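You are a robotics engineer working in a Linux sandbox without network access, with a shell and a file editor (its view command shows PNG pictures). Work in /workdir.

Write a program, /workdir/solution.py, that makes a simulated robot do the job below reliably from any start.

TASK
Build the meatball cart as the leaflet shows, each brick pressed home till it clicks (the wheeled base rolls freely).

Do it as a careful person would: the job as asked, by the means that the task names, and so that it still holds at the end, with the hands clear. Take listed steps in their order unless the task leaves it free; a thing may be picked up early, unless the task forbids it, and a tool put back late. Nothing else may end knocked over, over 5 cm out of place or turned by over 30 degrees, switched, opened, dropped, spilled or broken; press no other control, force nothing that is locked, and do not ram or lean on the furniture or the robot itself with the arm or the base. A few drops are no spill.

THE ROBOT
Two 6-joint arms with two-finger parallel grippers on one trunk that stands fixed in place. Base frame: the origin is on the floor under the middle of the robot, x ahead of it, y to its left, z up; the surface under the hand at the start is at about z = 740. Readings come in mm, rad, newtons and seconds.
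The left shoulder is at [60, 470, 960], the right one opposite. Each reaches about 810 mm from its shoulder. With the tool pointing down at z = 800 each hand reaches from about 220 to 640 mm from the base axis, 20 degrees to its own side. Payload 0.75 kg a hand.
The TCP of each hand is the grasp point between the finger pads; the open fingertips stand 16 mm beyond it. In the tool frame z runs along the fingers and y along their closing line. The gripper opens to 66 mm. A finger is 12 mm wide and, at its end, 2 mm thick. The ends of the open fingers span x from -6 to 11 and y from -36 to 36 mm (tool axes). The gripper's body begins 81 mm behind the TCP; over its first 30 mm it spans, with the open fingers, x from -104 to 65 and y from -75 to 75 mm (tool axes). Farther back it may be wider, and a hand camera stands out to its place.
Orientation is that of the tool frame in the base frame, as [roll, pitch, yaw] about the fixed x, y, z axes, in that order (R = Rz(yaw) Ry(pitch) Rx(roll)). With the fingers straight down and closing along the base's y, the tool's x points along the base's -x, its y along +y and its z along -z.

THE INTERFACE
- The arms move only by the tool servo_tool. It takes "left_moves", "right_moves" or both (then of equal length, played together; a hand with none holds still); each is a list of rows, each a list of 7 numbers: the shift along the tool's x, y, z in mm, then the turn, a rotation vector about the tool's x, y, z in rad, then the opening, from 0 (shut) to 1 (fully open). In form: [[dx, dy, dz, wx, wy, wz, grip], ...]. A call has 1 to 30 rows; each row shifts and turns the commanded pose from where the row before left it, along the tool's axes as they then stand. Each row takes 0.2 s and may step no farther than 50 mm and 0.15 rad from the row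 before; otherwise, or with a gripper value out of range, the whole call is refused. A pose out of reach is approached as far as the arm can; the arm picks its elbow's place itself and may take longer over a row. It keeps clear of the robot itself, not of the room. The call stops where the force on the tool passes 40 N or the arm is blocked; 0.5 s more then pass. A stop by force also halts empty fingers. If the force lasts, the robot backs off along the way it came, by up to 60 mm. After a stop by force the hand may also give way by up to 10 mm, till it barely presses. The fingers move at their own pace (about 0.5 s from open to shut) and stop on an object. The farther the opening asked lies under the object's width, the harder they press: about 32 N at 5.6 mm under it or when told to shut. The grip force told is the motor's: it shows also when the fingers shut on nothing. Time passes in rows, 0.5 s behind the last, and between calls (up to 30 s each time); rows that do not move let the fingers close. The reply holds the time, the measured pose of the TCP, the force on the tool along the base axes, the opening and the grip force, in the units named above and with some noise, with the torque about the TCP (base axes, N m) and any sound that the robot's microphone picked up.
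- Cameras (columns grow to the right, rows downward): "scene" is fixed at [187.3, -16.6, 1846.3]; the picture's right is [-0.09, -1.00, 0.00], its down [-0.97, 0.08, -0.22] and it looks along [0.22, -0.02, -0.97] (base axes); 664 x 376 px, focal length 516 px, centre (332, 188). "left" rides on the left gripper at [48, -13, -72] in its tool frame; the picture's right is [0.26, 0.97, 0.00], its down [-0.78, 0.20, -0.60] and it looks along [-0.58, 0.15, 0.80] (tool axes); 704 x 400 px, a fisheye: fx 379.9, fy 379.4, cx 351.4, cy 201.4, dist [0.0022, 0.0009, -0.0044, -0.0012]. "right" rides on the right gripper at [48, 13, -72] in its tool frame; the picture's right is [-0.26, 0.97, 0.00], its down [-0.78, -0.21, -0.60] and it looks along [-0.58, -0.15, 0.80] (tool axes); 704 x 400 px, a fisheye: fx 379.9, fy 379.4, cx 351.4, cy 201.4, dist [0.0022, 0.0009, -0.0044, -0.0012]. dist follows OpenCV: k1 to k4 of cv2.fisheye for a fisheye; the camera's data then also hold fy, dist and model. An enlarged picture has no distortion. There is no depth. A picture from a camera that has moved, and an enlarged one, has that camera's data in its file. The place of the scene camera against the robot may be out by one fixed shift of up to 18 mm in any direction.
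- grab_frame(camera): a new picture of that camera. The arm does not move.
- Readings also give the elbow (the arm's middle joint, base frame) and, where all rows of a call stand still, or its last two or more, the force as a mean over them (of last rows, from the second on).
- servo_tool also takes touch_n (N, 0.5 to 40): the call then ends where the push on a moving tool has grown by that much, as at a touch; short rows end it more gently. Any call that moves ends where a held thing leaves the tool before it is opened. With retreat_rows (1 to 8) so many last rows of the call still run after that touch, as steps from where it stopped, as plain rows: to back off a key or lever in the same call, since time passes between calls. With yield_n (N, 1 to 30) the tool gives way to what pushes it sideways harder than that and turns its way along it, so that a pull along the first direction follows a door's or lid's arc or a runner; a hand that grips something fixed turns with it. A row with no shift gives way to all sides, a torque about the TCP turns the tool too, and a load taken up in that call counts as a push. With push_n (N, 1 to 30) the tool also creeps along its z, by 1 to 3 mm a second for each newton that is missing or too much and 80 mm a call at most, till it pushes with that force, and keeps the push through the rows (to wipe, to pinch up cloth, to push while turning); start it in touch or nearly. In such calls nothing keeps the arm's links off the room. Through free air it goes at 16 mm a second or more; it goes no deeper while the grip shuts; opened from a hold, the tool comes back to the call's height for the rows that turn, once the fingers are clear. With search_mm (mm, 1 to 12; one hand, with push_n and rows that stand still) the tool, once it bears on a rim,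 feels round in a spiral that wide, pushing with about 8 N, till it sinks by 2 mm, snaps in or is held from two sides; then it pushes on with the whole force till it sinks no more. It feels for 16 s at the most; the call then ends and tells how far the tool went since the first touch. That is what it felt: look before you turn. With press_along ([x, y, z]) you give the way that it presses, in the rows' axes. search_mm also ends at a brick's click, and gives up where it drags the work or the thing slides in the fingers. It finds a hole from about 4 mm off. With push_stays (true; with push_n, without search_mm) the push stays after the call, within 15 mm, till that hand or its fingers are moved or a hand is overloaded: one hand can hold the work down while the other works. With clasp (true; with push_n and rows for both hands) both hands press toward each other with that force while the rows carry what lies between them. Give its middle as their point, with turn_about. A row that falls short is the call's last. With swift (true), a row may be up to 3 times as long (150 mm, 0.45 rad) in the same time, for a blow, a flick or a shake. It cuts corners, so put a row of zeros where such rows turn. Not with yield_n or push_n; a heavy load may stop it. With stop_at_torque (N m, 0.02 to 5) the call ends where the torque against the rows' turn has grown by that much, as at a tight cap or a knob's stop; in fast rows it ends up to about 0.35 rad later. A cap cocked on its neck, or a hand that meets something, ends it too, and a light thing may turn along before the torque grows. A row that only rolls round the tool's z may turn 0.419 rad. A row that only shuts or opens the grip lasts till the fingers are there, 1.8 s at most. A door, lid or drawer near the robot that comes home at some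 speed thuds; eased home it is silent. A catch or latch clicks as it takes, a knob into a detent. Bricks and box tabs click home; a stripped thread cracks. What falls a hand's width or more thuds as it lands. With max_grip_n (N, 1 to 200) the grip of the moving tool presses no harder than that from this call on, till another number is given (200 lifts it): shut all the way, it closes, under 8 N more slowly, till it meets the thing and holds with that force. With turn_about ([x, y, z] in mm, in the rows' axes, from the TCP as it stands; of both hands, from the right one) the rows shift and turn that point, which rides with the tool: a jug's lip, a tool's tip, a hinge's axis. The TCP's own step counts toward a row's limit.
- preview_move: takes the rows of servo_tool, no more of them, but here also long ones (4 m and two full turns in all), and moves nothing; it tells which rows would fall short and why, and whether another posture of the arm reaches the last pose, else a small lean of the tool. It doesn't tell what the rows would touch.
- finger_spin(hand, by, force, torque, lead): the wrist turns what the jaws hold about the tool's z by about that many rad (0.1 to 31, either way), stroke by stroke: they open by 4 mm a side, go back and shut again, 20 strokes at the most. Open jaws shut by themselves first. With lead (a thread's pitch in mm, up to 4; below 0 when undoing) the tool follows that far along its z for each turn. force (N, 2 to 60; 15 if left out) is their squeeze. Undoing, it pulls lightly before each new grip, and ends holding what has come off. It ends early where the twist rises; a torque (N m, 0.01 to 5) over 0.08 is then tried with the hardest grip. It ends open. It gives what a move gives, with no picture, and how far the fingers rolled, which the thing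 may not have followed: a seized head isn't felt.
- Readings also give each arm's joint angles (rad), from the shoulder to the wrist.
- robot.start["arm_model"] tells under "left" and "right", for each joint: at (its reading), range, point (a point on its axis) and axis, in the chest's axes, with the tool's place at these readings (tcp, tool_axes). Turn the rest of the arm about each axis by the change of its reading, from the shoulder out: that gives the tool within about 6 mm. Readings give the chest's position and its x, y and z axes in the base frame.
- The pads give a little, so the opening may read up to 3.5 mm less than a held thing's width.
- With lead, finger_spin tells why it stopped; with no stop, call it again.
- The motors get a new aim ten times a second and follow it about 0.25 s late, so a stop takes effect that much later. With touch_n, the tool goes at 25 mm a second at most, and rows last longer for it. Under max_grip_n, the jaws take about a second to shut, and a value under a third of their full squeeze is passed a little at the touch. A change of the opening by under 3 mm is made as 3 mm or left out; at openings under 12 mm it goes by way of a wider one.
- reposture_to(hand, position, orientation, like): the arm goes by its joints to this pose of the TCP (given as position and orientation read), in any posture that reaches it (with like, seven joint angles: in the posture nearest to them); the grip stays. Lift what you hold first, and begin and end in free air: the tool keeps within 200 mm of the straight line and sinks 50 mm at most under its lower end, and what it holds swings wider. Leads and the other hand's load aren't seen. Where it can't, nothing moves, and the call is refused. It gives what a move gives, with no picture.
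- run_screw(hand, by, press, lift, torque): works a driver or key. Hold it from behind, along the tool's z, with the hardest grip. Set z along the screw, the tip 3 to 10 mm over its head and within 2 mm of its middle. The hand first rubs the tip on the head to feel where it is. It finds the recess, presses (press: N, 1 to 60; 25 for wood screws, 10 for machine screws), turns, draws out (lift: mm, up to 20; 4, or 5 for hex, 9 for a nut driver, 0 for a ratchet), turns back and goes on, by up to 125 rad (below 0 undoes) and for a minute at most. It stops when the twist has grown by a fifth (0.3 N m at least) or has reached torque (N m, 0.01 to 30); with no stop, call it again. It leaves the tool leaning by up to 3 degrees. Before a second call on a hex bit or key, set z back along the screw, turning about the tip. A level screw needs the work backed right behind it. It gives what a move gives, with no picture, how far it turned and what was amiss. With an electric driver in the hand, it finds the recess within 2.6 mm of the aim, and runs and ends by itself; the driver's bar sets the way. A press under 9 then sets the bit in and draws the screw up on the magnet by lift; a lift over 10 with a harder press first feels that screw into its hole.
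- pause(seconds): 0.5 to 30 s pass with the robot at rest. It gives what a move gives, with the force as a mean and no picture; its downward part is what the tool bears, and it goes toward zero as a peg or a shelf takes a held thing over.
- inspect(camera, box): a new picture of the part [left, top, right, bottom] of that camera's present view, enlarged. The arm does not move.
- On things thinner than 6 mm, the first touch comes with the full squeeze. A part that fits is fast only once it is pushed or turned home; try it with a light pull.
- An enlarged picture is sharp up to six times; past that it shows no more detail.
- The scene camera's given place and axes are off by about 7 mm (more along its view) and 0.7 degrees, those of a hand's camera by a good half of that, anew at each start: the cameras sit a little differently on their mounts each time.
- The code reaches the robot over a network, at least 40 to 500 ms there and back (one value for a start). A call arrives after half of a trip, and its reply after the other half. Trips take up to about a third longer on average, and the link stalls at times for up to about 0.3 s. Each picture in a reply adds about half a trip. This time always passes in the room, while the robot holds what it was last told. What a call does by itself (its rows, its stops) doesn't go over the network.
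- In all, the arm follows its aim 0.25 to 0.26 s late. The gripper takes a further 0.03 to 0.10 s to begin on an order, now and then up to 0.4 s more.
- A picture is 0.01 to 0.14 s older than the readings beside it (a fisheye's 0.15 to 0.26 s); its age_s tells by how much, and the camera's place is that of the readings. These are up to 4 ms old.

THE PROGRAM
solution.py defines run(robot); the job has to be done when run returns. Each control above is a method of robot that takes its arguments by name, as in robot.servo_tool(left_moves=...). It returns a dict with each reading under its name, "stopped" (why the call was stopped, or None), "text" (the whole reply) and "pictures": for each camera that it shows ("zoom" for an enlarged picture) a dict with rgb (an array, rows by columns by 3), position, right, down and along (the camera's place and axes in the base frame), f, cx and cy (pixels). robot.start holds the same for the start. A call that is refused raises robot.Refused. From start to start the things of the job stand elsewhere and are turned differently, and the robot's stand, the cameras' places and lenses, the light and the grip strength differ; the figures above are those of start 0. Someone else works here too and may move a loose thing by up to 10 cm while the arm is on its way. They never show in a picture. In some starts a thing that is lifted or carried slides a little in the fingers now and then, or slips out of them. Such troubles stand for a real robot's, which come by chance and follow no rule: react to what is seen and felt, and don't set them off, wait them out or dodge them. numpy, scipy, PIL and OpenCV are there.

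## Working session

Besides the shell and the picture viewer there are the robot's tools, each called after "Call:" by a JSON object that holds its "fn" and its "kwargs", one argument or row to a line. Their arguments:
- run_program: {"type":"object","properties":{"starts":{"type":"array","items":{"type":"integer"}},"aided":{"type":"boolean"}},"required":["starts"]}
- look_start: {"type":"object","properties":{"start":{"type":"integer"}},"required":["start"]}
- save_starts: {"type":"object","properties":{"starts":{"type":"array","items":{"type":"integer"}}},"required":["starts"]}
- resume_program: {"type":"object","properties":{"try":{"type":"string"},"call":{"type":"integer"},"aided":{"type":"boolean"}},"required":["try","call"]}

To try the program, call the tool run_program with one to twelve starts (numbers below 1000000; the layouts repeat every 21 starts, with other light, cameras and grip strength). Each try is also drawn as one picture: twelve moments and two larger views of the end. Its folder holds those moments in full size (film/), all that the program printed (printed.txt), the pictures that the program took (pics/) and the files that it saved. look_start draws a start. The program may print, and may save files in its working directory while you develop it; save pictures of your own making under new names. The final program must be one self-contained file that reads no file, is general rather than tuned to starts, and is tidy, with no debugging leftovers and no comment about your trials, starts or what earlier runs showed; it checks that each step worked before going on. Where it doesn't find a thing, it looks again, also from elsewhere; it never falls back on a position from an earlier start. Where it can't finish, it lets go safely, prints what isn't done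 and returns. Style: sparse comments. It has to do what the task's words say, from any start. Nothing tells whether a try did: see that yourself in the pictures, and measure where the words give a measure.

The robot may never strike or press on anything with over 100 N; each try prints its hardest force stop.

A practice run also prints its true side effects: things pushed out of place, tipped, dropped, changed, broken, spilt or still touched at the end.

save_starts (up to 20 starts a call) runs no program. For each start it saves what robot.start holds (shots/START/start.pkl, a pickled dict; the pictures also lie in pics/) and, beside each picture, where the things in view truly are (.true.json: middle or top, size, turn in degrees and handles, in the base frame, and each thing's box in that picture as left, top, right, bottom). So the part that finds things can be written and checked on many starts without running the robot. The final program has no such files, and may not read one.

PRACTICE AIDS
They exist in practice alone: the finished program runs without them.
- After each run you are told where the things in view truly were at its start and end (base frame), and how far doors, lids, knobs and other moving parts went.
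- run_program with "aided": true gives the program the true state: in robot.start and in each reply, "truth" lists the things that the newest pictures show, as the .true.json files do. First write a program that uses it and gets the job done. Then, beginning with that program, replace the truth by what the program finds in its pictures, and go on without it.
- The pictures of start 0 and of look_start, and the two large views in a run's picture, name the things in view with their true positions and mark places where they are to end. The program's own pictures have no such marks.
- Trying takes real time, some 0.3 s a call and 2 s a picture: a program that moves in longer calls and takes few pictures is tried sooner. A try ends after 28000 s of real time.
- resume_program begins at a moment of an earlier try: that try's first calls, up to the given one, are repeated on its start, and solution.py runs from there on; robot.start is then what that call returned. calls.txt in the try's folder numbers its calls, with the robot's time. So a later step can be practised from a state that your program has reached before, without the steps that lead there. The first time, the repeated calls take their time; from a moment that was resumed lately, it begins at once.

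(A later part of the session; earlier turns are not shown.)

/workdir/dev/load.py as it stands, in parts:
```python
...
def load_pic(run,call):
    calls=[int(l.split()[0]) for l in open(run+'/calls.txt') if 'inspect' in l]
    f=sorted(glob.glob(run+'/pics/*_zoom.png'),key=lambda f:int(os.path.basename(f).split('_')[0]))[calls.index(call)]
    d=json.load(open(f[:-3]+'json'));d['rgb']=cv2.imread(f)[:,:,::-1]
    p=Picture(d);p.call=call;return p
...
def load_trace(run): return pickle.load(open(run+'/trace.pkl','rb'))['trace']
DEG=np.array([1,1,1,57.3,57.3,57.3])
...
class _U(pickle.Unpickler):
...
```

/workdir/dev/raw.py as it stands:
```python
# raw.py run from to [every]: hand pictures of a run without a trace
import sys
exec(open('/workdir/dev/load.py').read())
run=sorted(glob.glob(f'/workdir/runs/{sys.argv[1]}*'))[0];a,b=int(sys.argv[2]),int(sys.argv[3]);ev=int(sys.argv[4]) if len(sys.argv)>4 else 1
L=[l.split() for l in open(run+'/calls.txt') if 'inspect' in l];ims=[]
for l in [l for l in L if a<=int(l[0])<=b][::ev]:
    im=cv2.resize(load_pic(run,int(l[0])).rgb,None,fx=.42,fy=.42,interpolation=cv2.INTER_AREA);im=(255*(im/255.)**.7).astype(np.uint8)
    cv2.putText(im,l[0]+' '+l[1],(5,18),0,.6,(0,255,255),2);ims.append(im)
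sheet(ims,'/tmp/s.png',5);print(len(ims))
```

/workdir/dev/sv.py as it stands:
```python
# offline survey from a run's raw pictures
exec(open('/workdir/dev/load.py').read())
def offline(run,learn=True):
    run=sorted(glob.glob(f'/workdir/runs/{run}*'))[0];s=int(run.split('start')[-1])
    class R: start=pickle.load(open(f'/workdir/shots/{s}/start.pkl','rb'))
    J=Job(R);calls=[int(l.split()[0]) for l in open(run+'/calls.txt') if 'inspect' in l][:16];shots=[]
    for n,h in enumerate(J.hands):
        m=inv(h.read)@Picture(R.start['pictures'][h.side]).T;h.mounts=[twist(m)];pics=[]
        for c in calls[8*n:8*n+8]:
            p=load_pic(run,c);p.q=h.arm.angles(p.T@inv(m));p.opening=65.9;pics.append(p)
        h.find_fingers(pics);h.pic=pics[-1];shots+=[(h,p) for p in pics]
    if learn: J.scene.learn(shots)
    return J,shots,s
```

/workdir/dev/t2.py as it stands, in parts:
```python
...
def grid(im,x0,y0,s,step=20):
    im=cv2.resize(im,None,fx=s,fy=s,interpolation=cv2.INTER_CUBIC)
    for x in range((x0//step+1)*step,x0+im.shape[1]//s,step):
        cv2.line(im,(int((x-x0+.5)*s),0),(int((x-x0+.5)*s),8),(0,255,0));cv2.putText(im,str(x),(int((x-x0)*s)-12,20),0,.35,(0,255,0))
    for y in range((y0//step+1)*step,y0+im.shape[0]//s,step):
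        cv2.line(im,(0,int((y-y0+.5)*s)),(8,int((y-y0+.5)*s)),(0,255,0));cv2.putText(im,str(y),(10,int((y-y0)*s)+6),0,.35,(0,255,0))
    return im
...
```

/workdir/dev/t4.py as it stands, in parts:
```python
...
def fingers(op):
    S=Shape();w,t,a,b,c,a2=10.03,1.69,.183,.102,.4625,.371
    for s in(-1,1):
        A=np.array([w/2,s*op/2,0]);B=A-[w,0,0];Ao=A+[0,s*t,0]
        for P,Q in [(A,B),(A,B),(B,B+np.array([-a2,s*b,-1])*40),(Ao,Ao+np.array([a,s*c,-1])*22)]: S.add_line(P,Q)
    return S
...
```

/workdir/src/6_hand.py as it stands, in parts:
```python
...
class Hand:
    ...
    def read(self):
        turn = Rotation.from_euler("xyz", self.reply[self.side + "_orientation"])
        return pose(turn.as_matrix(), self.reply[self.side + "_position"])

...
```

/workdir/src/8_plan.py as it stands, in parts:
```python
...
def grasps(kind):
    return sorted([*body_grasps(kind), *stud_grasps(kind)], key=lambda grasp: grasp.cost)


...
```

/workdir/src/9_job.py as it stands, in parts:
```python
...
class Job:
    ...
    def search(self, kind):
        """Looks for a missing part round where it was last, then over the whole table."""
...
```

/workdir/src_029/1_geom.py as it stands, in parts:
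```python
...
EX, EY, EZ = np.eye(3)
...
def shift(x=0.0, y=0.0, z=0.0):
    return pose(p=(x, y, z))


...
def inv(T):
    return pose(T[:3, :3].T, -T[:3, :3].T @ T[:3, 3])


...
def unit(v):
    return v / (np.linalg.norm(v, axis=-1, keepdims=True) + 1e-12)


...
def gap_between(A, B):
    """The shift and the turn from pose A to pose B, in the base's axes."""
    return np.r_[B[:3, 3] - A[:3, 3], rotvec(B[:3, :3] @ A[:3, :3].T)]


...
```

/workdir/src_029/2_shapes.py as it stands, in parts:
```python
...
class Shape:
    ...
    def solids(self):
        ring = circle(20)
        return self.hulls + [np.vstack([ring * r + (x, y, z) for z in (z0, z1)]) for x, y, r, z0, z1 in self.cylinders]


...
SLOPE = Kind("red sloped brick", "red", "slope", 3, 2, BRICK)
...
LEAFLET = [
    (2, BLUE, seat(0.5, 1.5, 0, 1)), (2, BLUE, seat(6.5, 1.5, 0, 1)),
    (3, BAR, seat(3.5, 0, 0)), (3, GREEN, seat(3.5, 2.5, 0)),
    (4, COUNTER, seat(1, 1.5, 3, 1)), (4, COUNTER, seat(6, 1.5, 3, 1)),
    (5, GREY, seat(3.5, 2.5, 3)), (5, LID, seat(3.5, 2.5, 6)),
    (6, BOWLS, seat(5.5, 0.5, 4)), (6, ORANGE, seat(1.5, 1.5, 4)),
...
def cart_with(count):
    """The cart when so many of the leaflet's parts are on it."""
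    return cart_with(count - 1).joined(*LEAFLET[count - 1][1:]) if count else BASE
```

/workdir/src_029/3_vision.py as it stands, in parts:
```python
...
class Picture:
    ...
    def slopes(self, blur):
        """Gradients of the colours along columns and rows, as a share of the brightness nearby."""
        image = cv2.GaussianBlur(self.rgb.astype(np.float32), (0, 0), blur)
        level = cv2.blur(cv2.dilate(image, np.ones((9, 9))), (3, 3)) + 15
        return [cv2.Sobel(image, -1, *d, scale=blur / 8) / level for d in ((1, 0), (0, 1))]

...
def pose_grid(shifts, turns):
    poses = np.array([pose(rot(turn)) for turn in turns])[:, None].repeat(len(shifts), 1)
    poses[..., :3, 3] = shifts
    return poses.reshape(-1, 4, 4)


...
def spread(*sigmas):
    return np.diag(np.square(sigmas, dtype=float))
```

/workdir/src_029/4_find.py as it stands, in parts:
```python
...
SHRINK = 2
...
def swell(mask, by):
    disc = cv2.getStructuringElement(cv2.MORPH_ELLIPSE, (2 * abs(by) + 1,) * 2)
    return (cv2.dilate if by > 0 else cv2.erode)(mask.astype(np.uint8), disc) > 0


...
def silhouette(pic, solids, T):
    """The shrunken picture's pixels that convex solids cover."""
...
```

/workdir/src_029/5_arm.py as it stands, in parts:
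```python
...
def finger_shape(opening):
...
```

View /tmp/s.png

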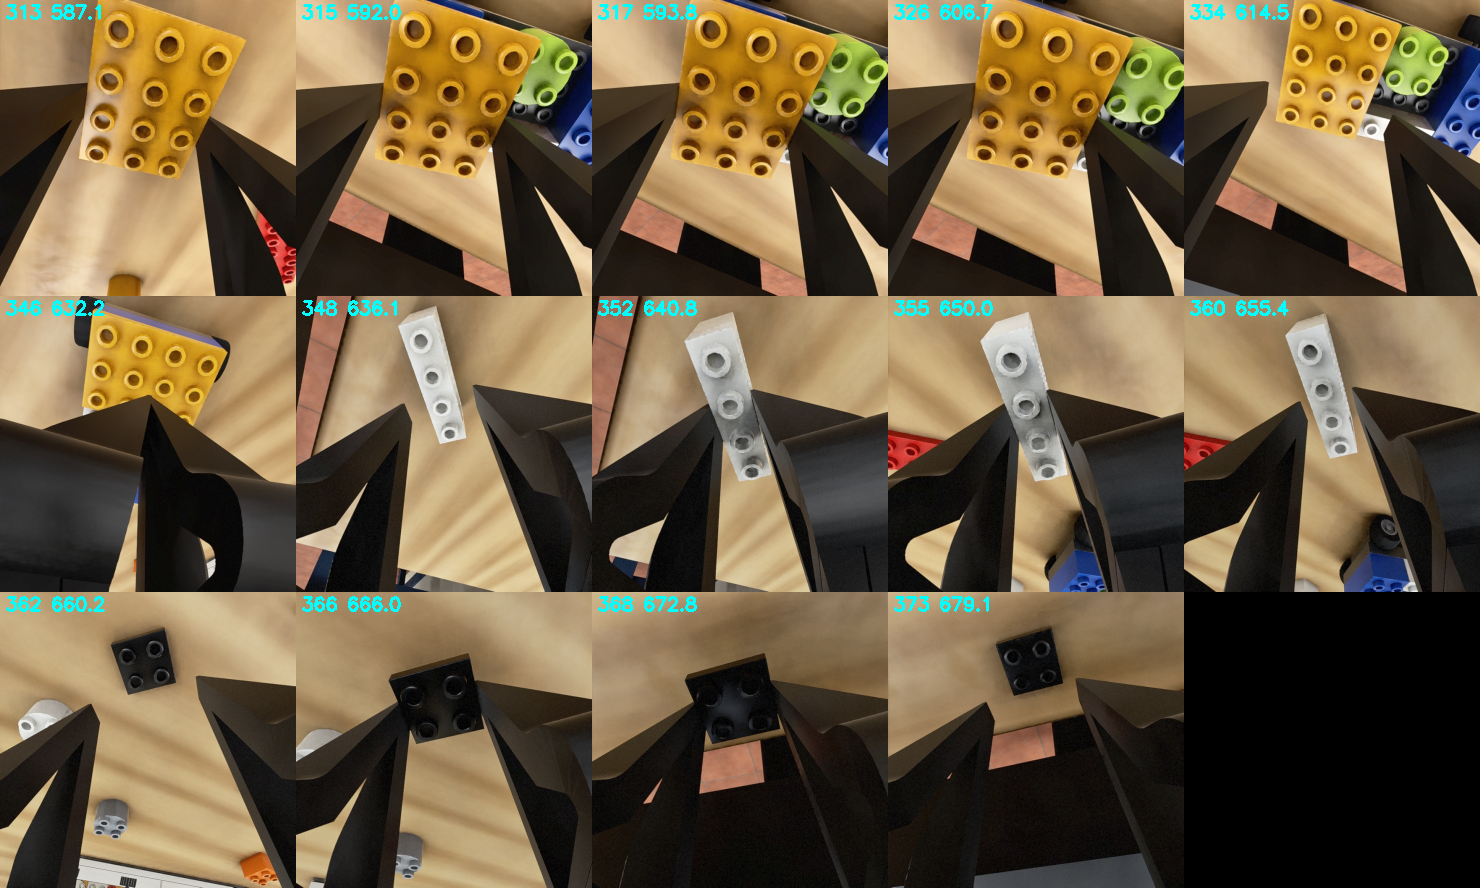

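```bash
cd /workdir; cat > dev/t42.py <<'E'
import sys,glob,re
num=lambda s:[float(x) for x in re.findall(r'-?\d+\.?\d*',s)]
rows=[]
for pre in sys.argv[1:]:
  for f in sorted(glob.glob(f'/workdir/runs/{pre}*/notes.txt')):
    if '027_start10' in f: continue
    L=open(f).read().split('\n');name=None
    for i,l in enumerate(L):
        m=re.search('mount (.*) gate',l)
        if m: name=m.group(1)[:9]
        if '  land' in l and 'CLICK' not in l:
            v=num(l[l.index('[',3):]);seen=None;out='?';sl=''
            for x in L[i+1:]:
                if 'eased' in x and 'CLICK' in x: out='click';break
                if 'SLID' in x and not seen: sl='slid'
                if '  seen' in x: seen=num(x[x.index('[',3):])
                if '  hard' in x or 'CAME UP' in x: out='UP' if 'CAME' in x else 'in';break
                if '  along' in x and float(x.split()[2])<=.55: out='off %s'%x.split()[2];break
                if re.search('  land|DONE|TROUBLE',x): out='off' if 'land' in x else x.split()[1];break
            if seen: rows.append((v[6],f'{f[14:25]:11} {l.split()[0]:6} {name:9} z0 {v[2]:4.1f} z {v[6]:4.1f} F {v[7]:4.1f} seen {seen[0]:4.1f} {seen[1]:4.1f} {seen[2]:4.1f} sup {seen[6]:.2f} {out} {sl}'))
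for z,r in sorted(rows):
    if z<3.6 and 'yellow 3' not in r or ' in' not in r and z<3.6: print(r)
print(len(rows))
E
python3 dev/t42.py 027 028 029 030 035
```

```text
028_start9/ [683]  window fr z0  3.8 z -15.4 F  2.7 seen -4.2  2.0  2.9 sup 0.15 TROUBLE 
029_start9/ [417]  black 2x2 z0  2.4 z -0.7 F 18.9 seen  0.5  0.3 -0.4 sup 0.78 in 
028_start7/ [229]  green rou z0  2.7 z -0.6 F 18.7 seen  0.3  0.2 -0.6 sup 0.71 in 
029_start14 [445]  black 2x2 z0  3.9 z -0.5 F 18.4 seen  0.3  0.1 -0.2 sup 0.79 in 
029_start1/ [202]  green rou z0  4.0 z  0.1 F 19.3 seen -0.4 -0.2  0.5 sup 0.73 in 
029_start12 [173]  white 1x4 z0  2.9 z  0.2 F 18.5 seen -0.4 -0.1  0.5 sup 0.74 in 
027_start6/ [544]  white rou z0  3.0 z  0.2 F 18.8 seen  2.3 -1.1  3.0 sup 0.47 TROUBLE 
029_start16 [448]  orange 2x z0  2.9 z  0.5 F 17.8 seen -0.4 -0.3  0.4 sup 0.71 in 
030_start13 [643]  red slope z0  3.8 z  0.6 F 23.9 seen  0.5 -0.1  0.3 sup 0.86 in 
029_start13 [639]  red slope z0  5.9 z  0.7 F 22.8 seen -1.2 -0.2  1.4 sup 0.87 in 
028_start9/ [829]  red slope z0  4.6 z  0.8 F 22.8 seen  1.7 -0.2  1.0 sup 0.58 TROUBLE 
027_start7/ [447]  grey roun z0  6.2 z  1.0 F 19.9 seen  0.6  0.5  2.3 sup 0.41 TROUBLE slid
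029_start16 [781]  red slope z0  3.7 z  1.2 F 25.6 seen  1.2 -0.1  1.9 sup 0.68 in 
027_start1/ [181]  green rou z0  3.9 z  1.3 F 20.1 seen -4.6  3.8  4.4 sup 0.29 TROUBLE slid
028_start10 [620]  red 2x8 p z0  3.4 z  1.4 F 23.0 seen  0.7 -0.4  1.7 sup 0.74 in 
028_start7/ [713]  red slope z0  3.6 z  1.5 F 23.1 seen  0.7 -0.0  1.5 sup 0.79 in 
028_start10 [785]  red slope z0  4.3 z  1.6 F 22.9 seen  1.3  0.2  1.3 sup 0.75 in 
029_start16 [677]  red 2x8 p z0  3.7 z  1.6 F 22.4 seen -0.2 -0.4  2.1 sup 0.75 in 
029_start12 [839]  red slope z0  4.0 z  1.7 F 22.7 seen -0.1  0.2  1.8 sup 0.86 in 
029_start1/ [749]  red slope z0  3.9 z  1.7 F 23.5 seen  1.4  0.0  1.5 sup 0.72 in 
028_start7/ [582]  window fr z0  3.5 z  1.8 F 12.2 seen  0.2 -0.1  1.5 sup 0.72 in 
027_start4/ [856]  red slope z0  4.4 z  1.8 F 23.0 seen  0.8  0.1  1.5 sup 0.73 in 
029_start15 [182]  green rou z0  4.1 z  1.8 F 20.0 seen -1.4 -0.3  4.4 sup 0.30 off 0.32 slid
029_start14 [824]  red slope z0  2.6 z  1.9 F 27.1 seen  0.2 -0.2  2.0 sup 0.84 in 
028_start7/ [684]  red slope z0  4.4 z  2.1 F 23.3 seen -1.2  0.1  2.1 sup 0.84 in 
028_start11 [258]  yellow 3x z0  4.2 z  2.2 F 24.0 seen -3.3 -0.3 12.0 sup 0.79 off 
028_start9/ [119]  blue 2x4  z0  3.2 z  2.2 F 29.6 seen  1.8 -0.3  9.2 sup 0.64 off 
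028_start10 [468]  red 1x1 r z0  2.5 z  2.3 F 16.3 seen -2.7 -2.7 11.0 sup 0.47 off 
028_start11 [609]  brown 1x1 z0  2.6 z  2.3 F 15.9 seen -1.1  1.2  6.0 sup 0.33 off slid
028_start9/ [132]  blue 2x4  z0  3.1 z  2.4 F 28.7 seen -0.6  0.9  5.6 sup 0.65 off 
028_start9/ [589]  window fr z0  3.2 z  2.5 F 12.4 seen  0.3 -0.2  2.1 sup 0.85 in 
028_start10 [543]  window fr z0  3.2 z  2.7 F 13.3 seen  0.0  0.1  2.8 sup 0.63 in 
029_start1/ [557]  window fr z0  2.8 z  2.7 F 12.5 seen -0.4  0.1  3.1 sup 0.81 in 
027_start1/ [773]  window fr z0  4.0 z  2.8 F 12.2 seen  0.5  0.0  4.1 sup 0.65 in 
029_start9/ [170]  blue 2x4  z0  3.5 z  2.8 F 28.0 seen  1.4  0.4  2.8 sup 0.65 off 0.05 
029_start13 [261]  yellow 3x z0  3.5 z  2.8 F 22.0 seen  0.9  0.0  4.0 sup 0.86 off 0.15 
029_start9/ [159]  blue 2x4  z0  3.5 z  3.0 F 28.1 seen  1.9  0.3  4.2 sup 0.65 off 0.03 
028_start1/ [131]  blue 2x4  z0  3.7 z  3.1 F 28.4 seen  2.1  3.4  6.4 sup 0.42 off 
028_start10 [458]  red 1x1 r z0  3.3 z  3.1 F 17.3 seen -1.0 -1.6 12.3 sup 0.65 off 
028_start9/ [306]  yellow 3x z0  3.9 z  3.1 F 21.3 seen -1.3  2.5  2.3 sup 0.51 off 
028_start10 [141]  blue 2x4  z0  4.3 z  3.1 F 31.9 seen  1.0 -0.5  3.2 sup 0.64 DONE 
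028_start11 [151]  blue 2x4  z0  4.2 z  3.2 F 28.5 seen  0.5  4.8  3.4 sup 0.21 off 
027_start4/ [636]  brown 1x1 z0  3.2 z  3.2 F 12.0 seen -4.9 -1.6  2.3 sup 0.18 off 
029_start1/ [123]  blue 2x4  z0  3.6 z  3.2 F 29.6 seen -1.2  1.0  3.4 sup 0.70 off 0.03 
029_start13 [251]  yellow 3x z0  3.6 z  3.2 F 21.7 seen -1.0 -1.2  4.2 sup 0.85 off 0.11 
028_start1/ [144]  blue 2x4  z0  3.8 z  3.2 F 28.1 seen -0.8  3.2  5.9 sup 0.48 off 
029_start13 [559]  window fr z0  3.5 z  3.2 F 12.4 seen -0.8  1.2  3.5 sup 0.69 off 0.02 
029_start9/ [147]  blue 2x4  z0  3.6 z  3.2 F 29.6 seen -0.8  0.3  3.5 sup 0.68 off 0.01 
028_start9/ [234]  yellow 3x z0  4.1 z  3.3 F 22.7 seen -2.8 -1.3  3.2 sup 0.43 off 
028_start1/ [119]  blue 2x4  z0  3.8 z  3.3 F 29.9 seen -3.7  3.2  4.0 sup 0.40 off 
029_start9/ [395]  black 2x2 z0  3.8 z  3.3 F 18.3 seen -0.6 -0.3  3.5 sup 0.78 off 0.25 
028_start9/ [295]  yellow 3x z0  3.7 z  3.3 F 23.9 seen -1.1  0.9  9.5 sup 0.50 off 
029_start9/ [405]  black 2x2 z0  3.8 z  3.3 F 17.6 seen  1.0  1.2  3.5 sup 0.79 off 0.11 
029_start13 [240]  yellow 3x z0  4.0 z  3.3 F 21.1 seen -0.6 -0.5  4.1 sup 0.86 off 0.16 
028_start11 [552]  brown 1x1 z0  3.5 z  3.4 F 15.1 seen -2.1 -1.0  2.5 sup 0.31 off 
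027_start7/ [326]  yellow 3x z0  3.9 z  3.4 F 21.7 seen -0.6 -0.2 10.0 sup 0.63 off 
029_start9/ [95]   blue 2x4  z0  4.0 z  3.4 F 28.8 seen  0.4  0.1  4.6 sup 0.81 off -0.04 
027_start1/ [284]  yellow 3x z0  3.8 z  3.4 F 21.2 seen -2.7 -0.5  7.7 sup 0.45 off 
028_start11 [576]  brown 1x1 z0  4.0 z  3.5 F 17.3 seen -2.5 -1.7  2.2 sup 0.23 TROUBLE 
029_start12 [231]  green rou z0  3.6 z  3.5 F 19.9 seen -1.9 -0.3  3.8 sup 0.78 off 0.01 
027_start4/ [625]  brown 1x1 z0  3.5 z  3.5 F 12.0 seen -2.9  4.3  2.0 sup 0.18 off 
029_start12 [257]  green rou z0  3.7 z  3.5 F 18.9 seen  1.8  0.8  3.7 sup 0.79 off 0.01 
028_start9/ [244]  yellow 3x z0  4.0 z  3.5 F 22.7 seen -2.3 -2.5  4.7 sup 0.39 off 
029_start1/ [634]  red 2x8 p z0  3.8 z  3.5 F 21.6 seen -1.1  0.6  4.0 sup 0.81 off 0.09 
029_start16 [243]  yellow 3x z0  4.2 z  3.5 F 23.5 seen  0.1 -1.1  3.9 sup 0.78 off 0.09 
029_start12 [219]  green rou z0  3.5 z  3.5 F 17.7 seen  2.0  1.1  3.8 sup 0.77 off 0.01 
029_start12 [244]  green rou z0  3.5 z  3.5 F 17.9 seen -1.5 -1.2  3.8 sup 0.80 off -0.0 
027_start4/ [456]  black 2x2 z0  3.7 z  3.6 F 17.9 seen  2.6 -1.1  3.7 sup 0.29 off 
028_start7/ [321]  yellow 3x z0  4.4 z  3.6 F 23.5 seen  0.3  1.5  6.2 sup 0.33 off 
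028_start10 [530]  window fr z0  3.7 z  3.6 F 12.3 seen  1.7  3.2  2.8 sup 0.30 off 
205
```

```bash
cd /workdir; cat > dev/t43.py <<'E'
exec(open('/workdir/dev/sv.py').read())
import re,os;os.chdir('/tmp')
class R: pass
def corr(before,after,T,count,blockers):
    free=np.ones(after.size[::-1]//SHRINK,bool)
    for shape,X in blockers: free&=~swell(silhouette(after,shape.solids(),X),5)
    a,b=(np.dstack(p.slopes(3.0))[::SHRINK,::SHRINK] for p in (before,after))
    m=silhouette(after,cart_with(count).bulk,T)&free
    out=[];whole=unit(a[m].ravel())@unit(b[m].ravel())
    for _,k,pl in LEAFLET[:count][::-1]:
        m=silhouette(after,k.bulk,T@pl)&free;free&=~m
        if m.sum()>300: out.append((round(float(unit(a[m].ravel())@unit(b[m].ravel())),2),int(m.sum()),k.name[:8]))
    return round(float(whole),2),sorted(out)[::-1][:2]
res=[]
for d in sorted(glob.glob('/workdir/runs/029*')+glob.glob('/workdir/runs/035*')):
    L=open(d+'/notes.txt').read().split('\n');TR=load_trace(d);H={t[2]:t for t in TR if t[0]=='held'}
    for l in L:
        c=int(l[1:l.index(']')]) if l else 0
        if ' mount ' in l: ck=c
        if '  seen' in l: c0=c
        if '  along' in l and c in H:
            u=_U(open(f'{d}/ck_{ck}.pkl','rb'));u.robot=R();J,x=u.load();h=x['hand']
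            r=corr(load_pic(d,c0),load_pic(d,c),H[c][4]@inv(x['place']),J.built,[(finger_shape(h.opening),h.fingers),(h.load.shape,H[c][4])])
            res.append((r[1][0][0] if r[1] else 0,d[-11:],c,h.load.name[:9],r))
for r in sorted(res)[-12:]: print(r[1:])
print(len(res))
pickle.dump(0,open('/tmp/x','wb'))
J,shots,s=offline('036_start17',False);h=J.hands[0];run='/workdir/runs/036_start17'
for a,b in((890,893),(906,909),(921,924),(926,929)):
    A,B=load_pic(run,a),load_pic(run,b);B.opening=30.4;best_=None
    for g in grasps(SLOPE)[:12]:
        if g.width>40 or g.tilt: continue
        f=search(B,SLOPE.shape,h.fingers@inv(g.pose),h.fingers@pose_grid([(x,0,z) for x in np.arange(-4.5,5,1.5) for z in (-3,-1.5,0,1.5,3)],[EZ*0])@inv(g.pose),[(finger_shape(30.4),h.fingers)],spread(3,1,3,.02,.05,.02),3)
        if best_ is None or f.support>best_.support: best_=f
    place=LEAFLET[17][2];bl=[(finger_shape(30.4),h.fingers),(SLOPE.shape,best_.T)]
    print(a,b,round(best_.support,2),corr(A,B,best_.T@inv(place),17,bl))
    T=best_.T@inv(shift(z=3)@place);grid=np.arange(-4.5,4.6,1.5)
    fit=search(A,cart_with(17).shape,T,T@pose_grid(list(itertools.product(grid,grid,grid[1:-1])),[EZ*0]),bl,spread(3,3,2,.05,.05,.03),4)
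    print('   seen',gap_between(place,inv(fit.T)@best_.T)*DEG,round(fit.support,2))
E
ls shots | tr '\n' ' '; python3 dev/t43.py
```

```text
0 1 10 11 12 13 14 15 16 17 18 19 2 3 4 5 6 7 8 9 Traceback (most recent call last):
  File "/workdir/dev/t43.py", line 23, in <module>
    r=corr(load_pic(d,c0),load_pic(d,c),H[c][4]@inv(x['place']),J.built,[(finger_shape(h.opening),h.fingers),(h.load.shape,H[c][4])])
           ~~~~~~~~^^^^^^
  File "<string>", line 29, in load_pic
IndexError: list index out of range
```

```bash
cd /workdir; sed -i 's/\[calls.index(call)\]$/[calls.index(call)-len(calls)]/' dev/load.py; python3 dev/t43.py
```

```text
('/029_start9', 631, 'window fr', (0.08, [(0.3, 428, 'yellow 3'), (0.23, 638, 'yellow 3')]))
('/029_start9', 545, 'red 1x1 r', (0.05, [(0.31, 1205, 'yellow 3'), (0.18, 10914, 'orange 2')]))
('029_start16', 309, 'yellow 3x', (0.07, [(0.35, 303, 'blue 2x4'), (0.16, 2882, 'yellow 3')]))
('029_start14', 437, 'black 2x2', (0.06, [(0.36, 3379, 'white 1x'), (-0.04, 15271, 'yellow 3')]))
('/029_start1', 547, 'window fr', (0.19, [(0.41, 738, 'grey rou'), (0.32, 406, 'yellow 3')]))
('/029_start9', 751, 'red slope', (0.13, [(0.5, 591, 'blue 2x4'), (0.3, 488, 'yellow 3')]))
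('029_start14', 725, 'white 2x2', (0.11, [(0.55, 543, 'yellow 3'), (0.48, 426, 'black 2x')]))
('029_start16', 761, 'red slope', (0.25, [(0.55, 1357, 'white 1x'), (0.38, 1520, 'white ro')]))
('029_start14', 292, 'yellow 3x', (0.58, [(0.59, 6261, 'green ro'), (0.59, 1297, 'blue 2x4')]))
('029_start15', 186, 'green rou', (0.32, [(0.6, 10574, 'blue 2x4'), (0.56, 4849, 'white 1x')]))
('035_start15', 728, 'white 2x2', (0.31, [(0.84, 1662, 'red 1x1 '), (0.75, 1083, 'white 1x')]))
('035_start15', 739, 'white 2x2', (0.32, [(0.84, 1081, 'white 1x'), (0.77, 1657, 'red 1x1 ')]))
57
890 893 0.81 (0.0, [(0.25, 516, 'brown 1x'), (0.09, 1383, 'white 2x')])
   seen [ 2.3   1.02  5.6  -0.12 -0.94 -0.07] 0.59
906 909 0.79 (-0.03, [(0.26, 568, 'brown 1x'), (0.2, 1273, 'white 2x')])
   seen [ 1.98  1.09  5.32 -0.19 -0.87 -0.26] 0.61
921 924 0.8 (0.5, [(0.99, 4051, 'red slop'), (0.99, 1301, 'white 2x')])
   seen [-0.49  0.31  6.22 -0.05  0.72 -0.5 ] 0.52
926 929 0.78 (0.45, [(0.99, 4067, 'red slop'), (0.99, 1305, 'white 2x')])
   seen [ 1.86  0.23  4.15 -0.4   1.71 -0.66] 0.4
```

```bash
cd /workdir; grep inspect runs/036_start17/calls.txt | awk '$2>1130 && $2<1340{printf "%s:%d ", $1,$2}'; python3 dev/raw.py 036_start17 690 854; python3 - <<'E'
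import cv2
im=cv2.imread('/tmp/s.png');cv2.imwrite('/tmp/s.png',cv2.resize(im,None,fx=.85,fy=.85,interpolation=cv2.INTER_AREA))
E
```

```text
659:1135 661:1139 665:1144 668:1152 673:1159 676:1170 680:1175 683:1184 685:1186 689:1193 698:1206 700:1211 704:1217 707:1226 712:1233 715:1243 719:1249 721:1254 723:1257 731:1267 737:1272 741:1276 754:1295 758:1301 762:1306 764:1311 766:1313 771:1319 774:1321 783:1335 33
```

View /tmp/s.png

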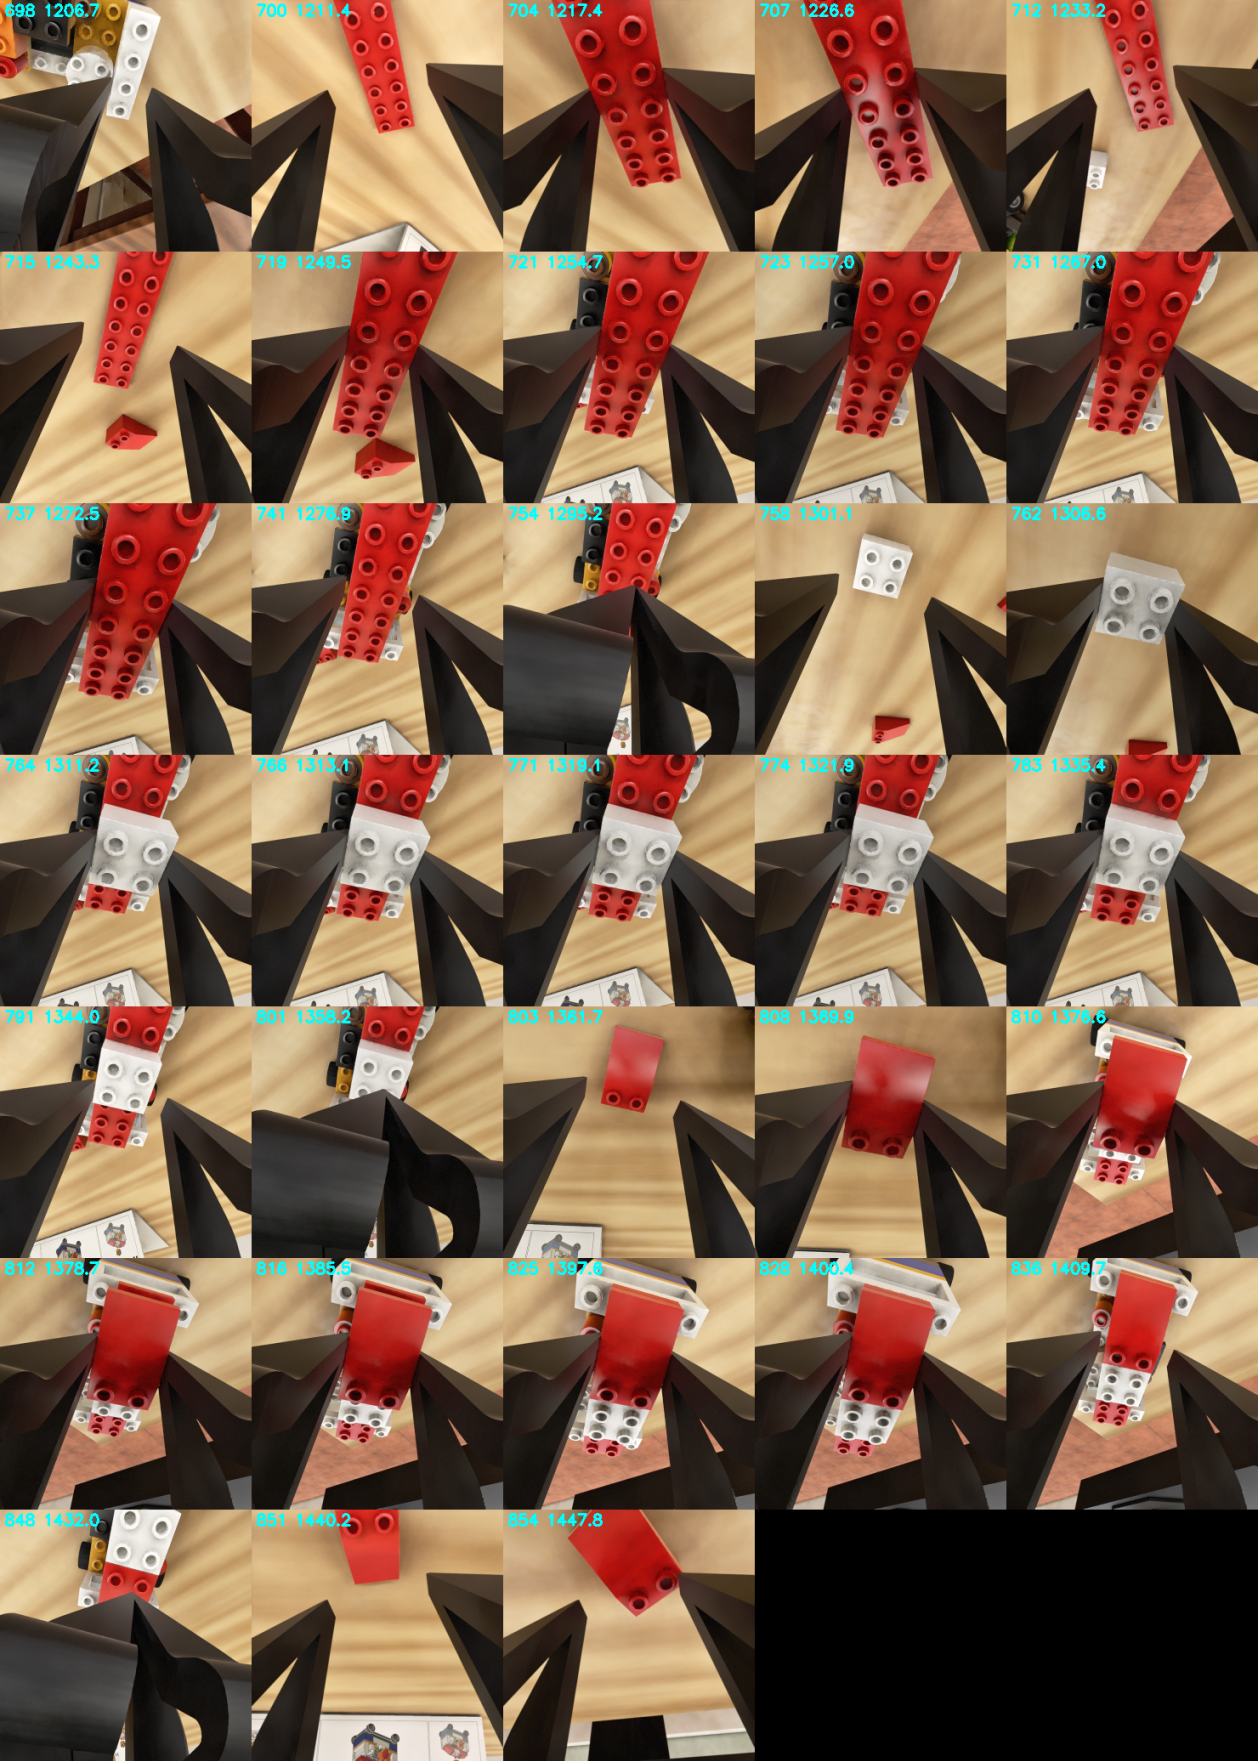

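```bash
cd /workdir; for f in runs/0[123]*/notes.txt; do n=$(grep -c "FALLEN [0-9]" $f); if [ $n -gt 0 ]; then echo $f $(grep "LOST" $f | cut -d' ' -f3,4 | tr '\n' ',') $(grep "FALLEN [0-9]" $f | awk '{print $3}' | sort -r | head -8 | tr '\n' ' '); fi; done; grep -l "seek" dev/t*.py; cat dev/t29.py | head -30
```

```text
runs/027_start10/notes.txt 0.85 0.84 0.81 0.53 0.48 0.29 0.24 0.17
runs/027_start7/notes.txt 0.79
runs/028_start11/notes.txt 0.92
runs/029_start13/notes.txt 0.84 0.83 0.66 0.62 0.61 0.52 0.48
runs/029_start15/notes.txt 0.94 0.57 0.43 0.42 0.41 0.37 0.34 0.33
runs/029_start6/notes.txt wheeled base,window frame, 0.88 0.79 0.72 0.69 0.63 0.62 0.61 0.6
exec(open('/workdir/dev/load.py').read())
for s in range(20):
    o=[]
    for k,W in truth(s):
        r=min(np.hypot(W[0,3]-60,W[1,3]-y) for y in(470,-470))
        if r>680 or r<215: o.append(f'{k.name[:9]}:{r:.0f}')
    if o: print(s,*o)
```

```bash
cd /workdir; grep -h "FALLEN [0-9]" runs/029_start6/notes.txt | awk '$3>0.55' | head -20; grep -h "FALLEN [0-9]" runs/029_start13/notes.txt runs/027_start10/notes.txt | awk '$3>0.55'; python3 dev/show.py 029_start6 704,706,712,$(grep -h "FALLEN [0-9]" runs/029_start6/notes.txt | sort -k3 -r | head -5 | tr -d '[' | cut -d']' -f1 | paste -sd,) ogs; python3 - <<'E'
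import cv2
im=cv2.imread('/tmp/s.png');cv2.imwrite('/tmp/s.png',cv2.resize(im,None,fx=.75,fy=.75,interpolation=cv2.INTER_AREA))
E
```

```text
[826] FALLEN 0.56 93 [482. 423. 836.] 1.07
[842] FALLEN 0.62 49 [544. 426. 865.] 1.6
[854] FALLEN 0.79 55 [548. 409. 878.] 3.12
[888] FALLEN 0.88 83 [547. 409. 877.] 3.14
[906] FALLEN 0.6 55 [500. 427. 818.] 1.1
[993] FALLEN 0.61 142 [499. 410. 852.] 2.25
[1007] FALLEN 0.58 30 [470. 420. 772.] 2.1
[1014] FALLEN 0.56 80 [439. 394. 851.] 1.55
[1034] FALLEN 0.72 97 [411. 391. 820.] 0.93
[1048] FALLEN 0.69 88 [459. 436. 790.] 2.15
[1068] FALLEN 0.63 129 [542. 361. 846.] 1.57
[714] FALLEN 0.84 79 [383. 345. 844.] 0.05
[738] FALLEN 0.61 99 [406.  11. 761.] 3.11
[748] FALLEN 0.83 133 [366.  68. 768.] 3.08
[756] FALLEN 0.66 104 [316. 154. 761.] 3.04
[766] FALLEN 0.62 107 [271. 197. 766.] 3.11
[100] FALLEN 0.84 79 [406. 382. 756.] 1.54
[3059] FALLEN 0.81 103 [590. 321. 749.] 1.52
[3073] FALLEN 0.85 38 [620. 254. 743.] 0.03
```

View /tmp/s.png

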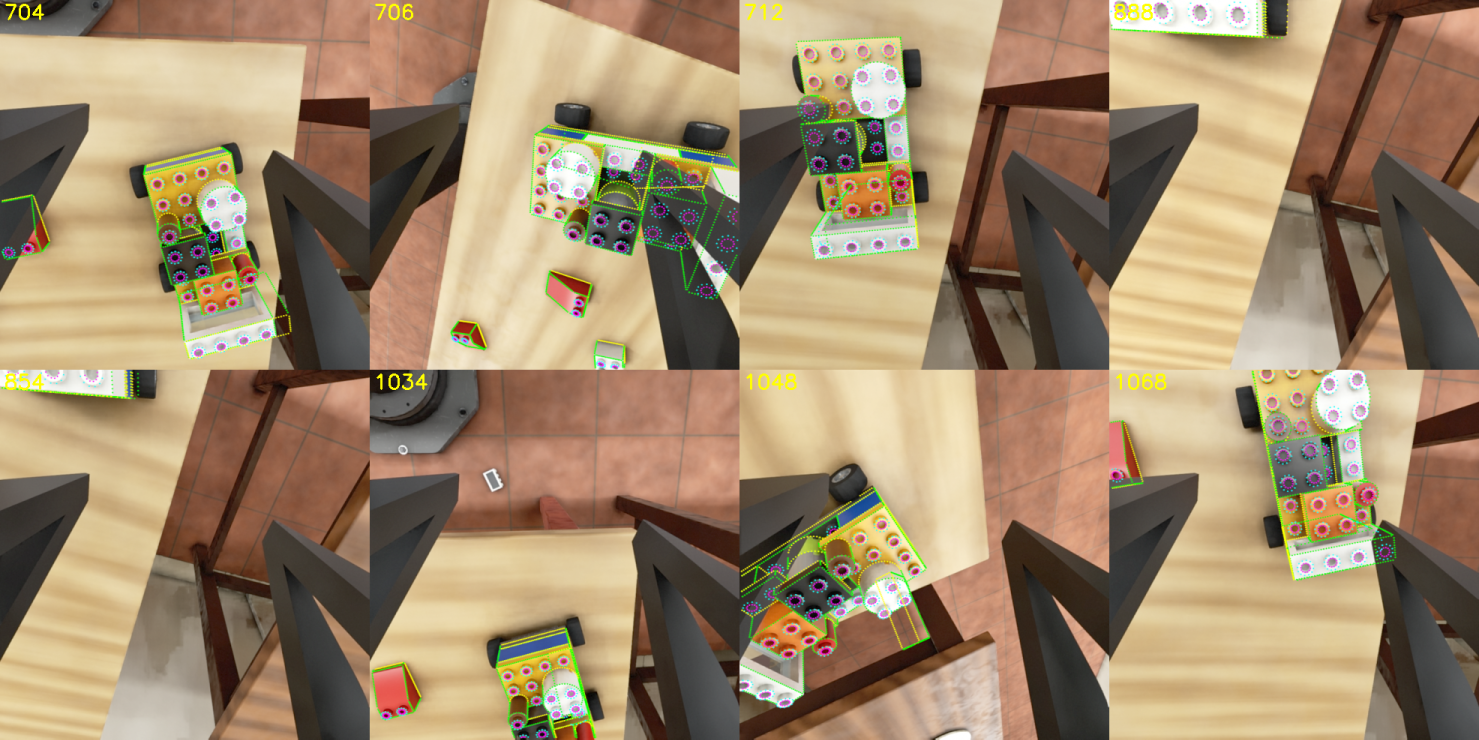

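```bash
cd /workdir; sed -n '60,145p' src/3_vision.py; grep -n "seek" dev/*.py | head -5; grep -h "FALLEN [0-9]" runs/027_start7/notes.txt runs/028_start11/notes.txt runs/029_start15/notes.txt | head -4
```

```text
        back = inv(at)
        keep[keep] = ~other.hides(back[:3, 3], apply(back, cam[keep]), 0.6)
    return points[keep], tangents[keep], kinds[keep]


def score_poses(pic, edges, poses, blur):
    """How well the edge samples meet the picture's edges, for each of many poses."""
    pick = np.flatnonzero(edges[2] <= HOLE)
    pick = pick[np.unique(np.linspace(0, len(pick) - 1, 130).astype(int))]
    points, tangents, kinds = (a[pick] for a in edges)
    scores = []
    for chunk in np.array_split(np.asarray(poses, np.float32), len(poses) // 1500 + 1):
        turn = chunk[:, :3, :3].transpose(0, 2, 1)
        cam = points.astype(np.float32) @ turn + chunk[:, None, :3, 3]
        r = pic.response(pic.project(cam), edge_normals(cam, tangents.astype(np.float32) @ turn), kinds == HOLE, blur)
        scores.append((r / (r + 2 * CONTRAST)).mean(1))
    return np.concatenate(scores)


class Fit:
    """A pose in the camera's frame, the share and number of edge samples that it meets, and its covariance."""

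    def __init__(self, T, support=0.0, count=0, samples=0, cover=np.eye(6) * 1e4):
        self.T, self.support, self.count, self.samples, self.cover = T, support, count, samples, cover


def refine(pic, shape, T, blockers, prior, doubt):
    """Moves the shape onto the edges nearby. doubt is the covariance of the prior pose, in the shape's axes."""
    stiff = np.linalg.inv(doubt)
    for reach in (2.0, 1.3, 0.8, 0.5):
        if reach in (2.0, 0.8):
            points, tangents, kinds = visible_edges(pic, shape, T, blockers)
        if len(points) < 12:
            return Fit(T)
        cam = apply(T, points)
        scale = pic.f / np.median(cam[:, 2])
        width = max(2.5, reach * scale)
        steps = np.linspace(-width, width, 2 * int(min(width * 1.5, 14)) + 1)
        pixels, normals = pic.project(cam), edge_normals(cam, tangents @ T[:3, :3].T)
        r = pic.response(pixels[:, None] + normals[:, None] * steps[:, None], normals[:, None],
                         (kinds == HOLE)[:, None], 1.6 if width > 8 else 1.0)
        low, mid, high = r[:, :-2], r[:, 1:-1], r[:, 2:]
        strength = np.where((mid > low) & (mid >= high), mid ** 2 / (mid ** 2 + CONTRAST ** 2), 0)
        peak = ((high - low) / (4 * mid - 2 * low - 2 * high + 1e-9)).clip(-1, 1)
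        offsets = steps[1:-1] + (steps[1] - steps[0]) * peak
        rank = strength * np.sqrt(mid)
        rows = np.arange(len(points))
        for soft in (0.7, 0.5, 0.35, 0.25):
            tolerance = max(0.8, soft * width)
            cam = apply(T, points)
            miss = offsets - ((pic.project(cam) - pixels) * normals).sum(1)[:, None]
            best = (rank / (1 + (miss / tolerance) ** 2)).argmax(1)
            miss, sure = miss[rows, best], strength[rows, best]
            weight = WEIGHT[kinds] * sure / (1 + (miss / tolerance) ** 2) ** 2 / 4
            lever = np.c_[normals, -(normals * cam[:, :2]).sum(1) / cam[:, 2]] * (pic.f / cam[:, 2:]) @ T[:3, :3]
            A = np.c_[lever, np.cross(points, lever)]
            H = A.T @ (A * weight[:, None]) + stiff
            T = T @ from_twist(np.linalg.solve(H, A.T @ (weight * miss) - stiff @ twist(inv(prior) @ T)))
    main = kinds <= HOLE
    met = (sure * (np.abs(miss) < max(1.0, 0.25 * scale)))[main].sum()
    refine.detail = points, kinds, miss, sure, lever  # dbg
    return Fit(T, met / max(main.sum(), 1), met, len(points), np.linalg.inv(H))


def pose_grid(shifts, turns):
    poses = np.array([pose(rot(turn)) for turn in turns])[:, None].repeat(len(shifts), 1)
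    poses[..., :3, 3] = shifts
    return poses.reshape(-1, 4, 4)


def search(pic, shape, T, poses, blockers, doubt, tries=2):
    """Refines the best few of many poses near T."""
    edges = visible_edges(pic, shape, T, blockers)
    if (edges[2] <= HOLE).sum() < 20:
        return Fit(T)
    scores = score_poses(pic, edges, poses, 3.0 if pic.f / np.linalg.norm(T[:3, 3]) > 2.6 else 1.6)
    fits = []
    for _ in range(tries):
        start = poses[scores.argmax()]
        fits.append(refine(pic, shape, start, blockers, start, doubt))
        scores[np.linalg.norm((poses - start)[:, :3, [0, 3]] * (15, 1), axis=(1, 2)) < 3] = 0
    return max(fits, key=lambda fit: fit.support)


def spread(*sigmas):
    return np.diag(np.square(sigmas, dtype=float))
dev/sol_036.py:651:    def seek(self, kind, middle, others):
dev/sol_036.py:1286:        """Brings the parts in a picture up to date, and may seek a fallen one around a point. Returns their fits."""
dev/sol_036.py:1331:            fit = view.seek(sought, middle, self.near(shift(*middle), 220))
[470] FALLEN 0.79 82 [466. 396. 790.] 0.03
[347] FALLEN 0.92 81 [ 347. -188.  739.] 0.01
[203] FALLEN 0.94 104 [485. 231. 773.] 0.01
[222] FALLEN 0.42 48 [318. 357. 756.] 1.58
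```

```bash
cd /workdir && ls && wc -l src/*.py && ls runs 2>/dev/null | tail -5; ls dev
```

```text
dev
mont.py
pics
runs
shots
solution.py
src
src_025
src_029
start0
    97 src/1_geom.py
   237 src/2_shapes.py
   145 src/3_vision.py
   207 src/4_find.py
   139 src/5_arm.py
   247 src/6_hand.py
   333 src/7_scene.py
   286 src/8_plan.py
   597 src/9_job.py
  2288 total
033_start13
034_start13
035_start15
036_start17
036_start18
__pycache__
build.py
clk.py
ed.py
load.py
n.sh
nn.sh
raw.py
rel.py
rep.py
res.sh
show.py
sol_036.py
sol_bounce.py
sol_full.py
steps.py
sum.py
sv.py
t1.py
t10.py
t11.py
t12.py
t13.py
t14.py
t15.py
t16.py
t17.py
t18.py
t19.py
t2.py
t20.py
t21.py
t22.py
t23.py
t24.py
t25.py
t26.py
t27.py
t28.py
t29.py
t3.py
t30.py
t31.py
t32.py
t33.py
t34.py
t35.py
t36.py
t37.py
t38.py
t39.py
t4.py
t40.py
t41.py
t42.py
t43.py
t5.py
t6.py
t7.py
t8.py
t9.py
xhand.py
xlib.py
```

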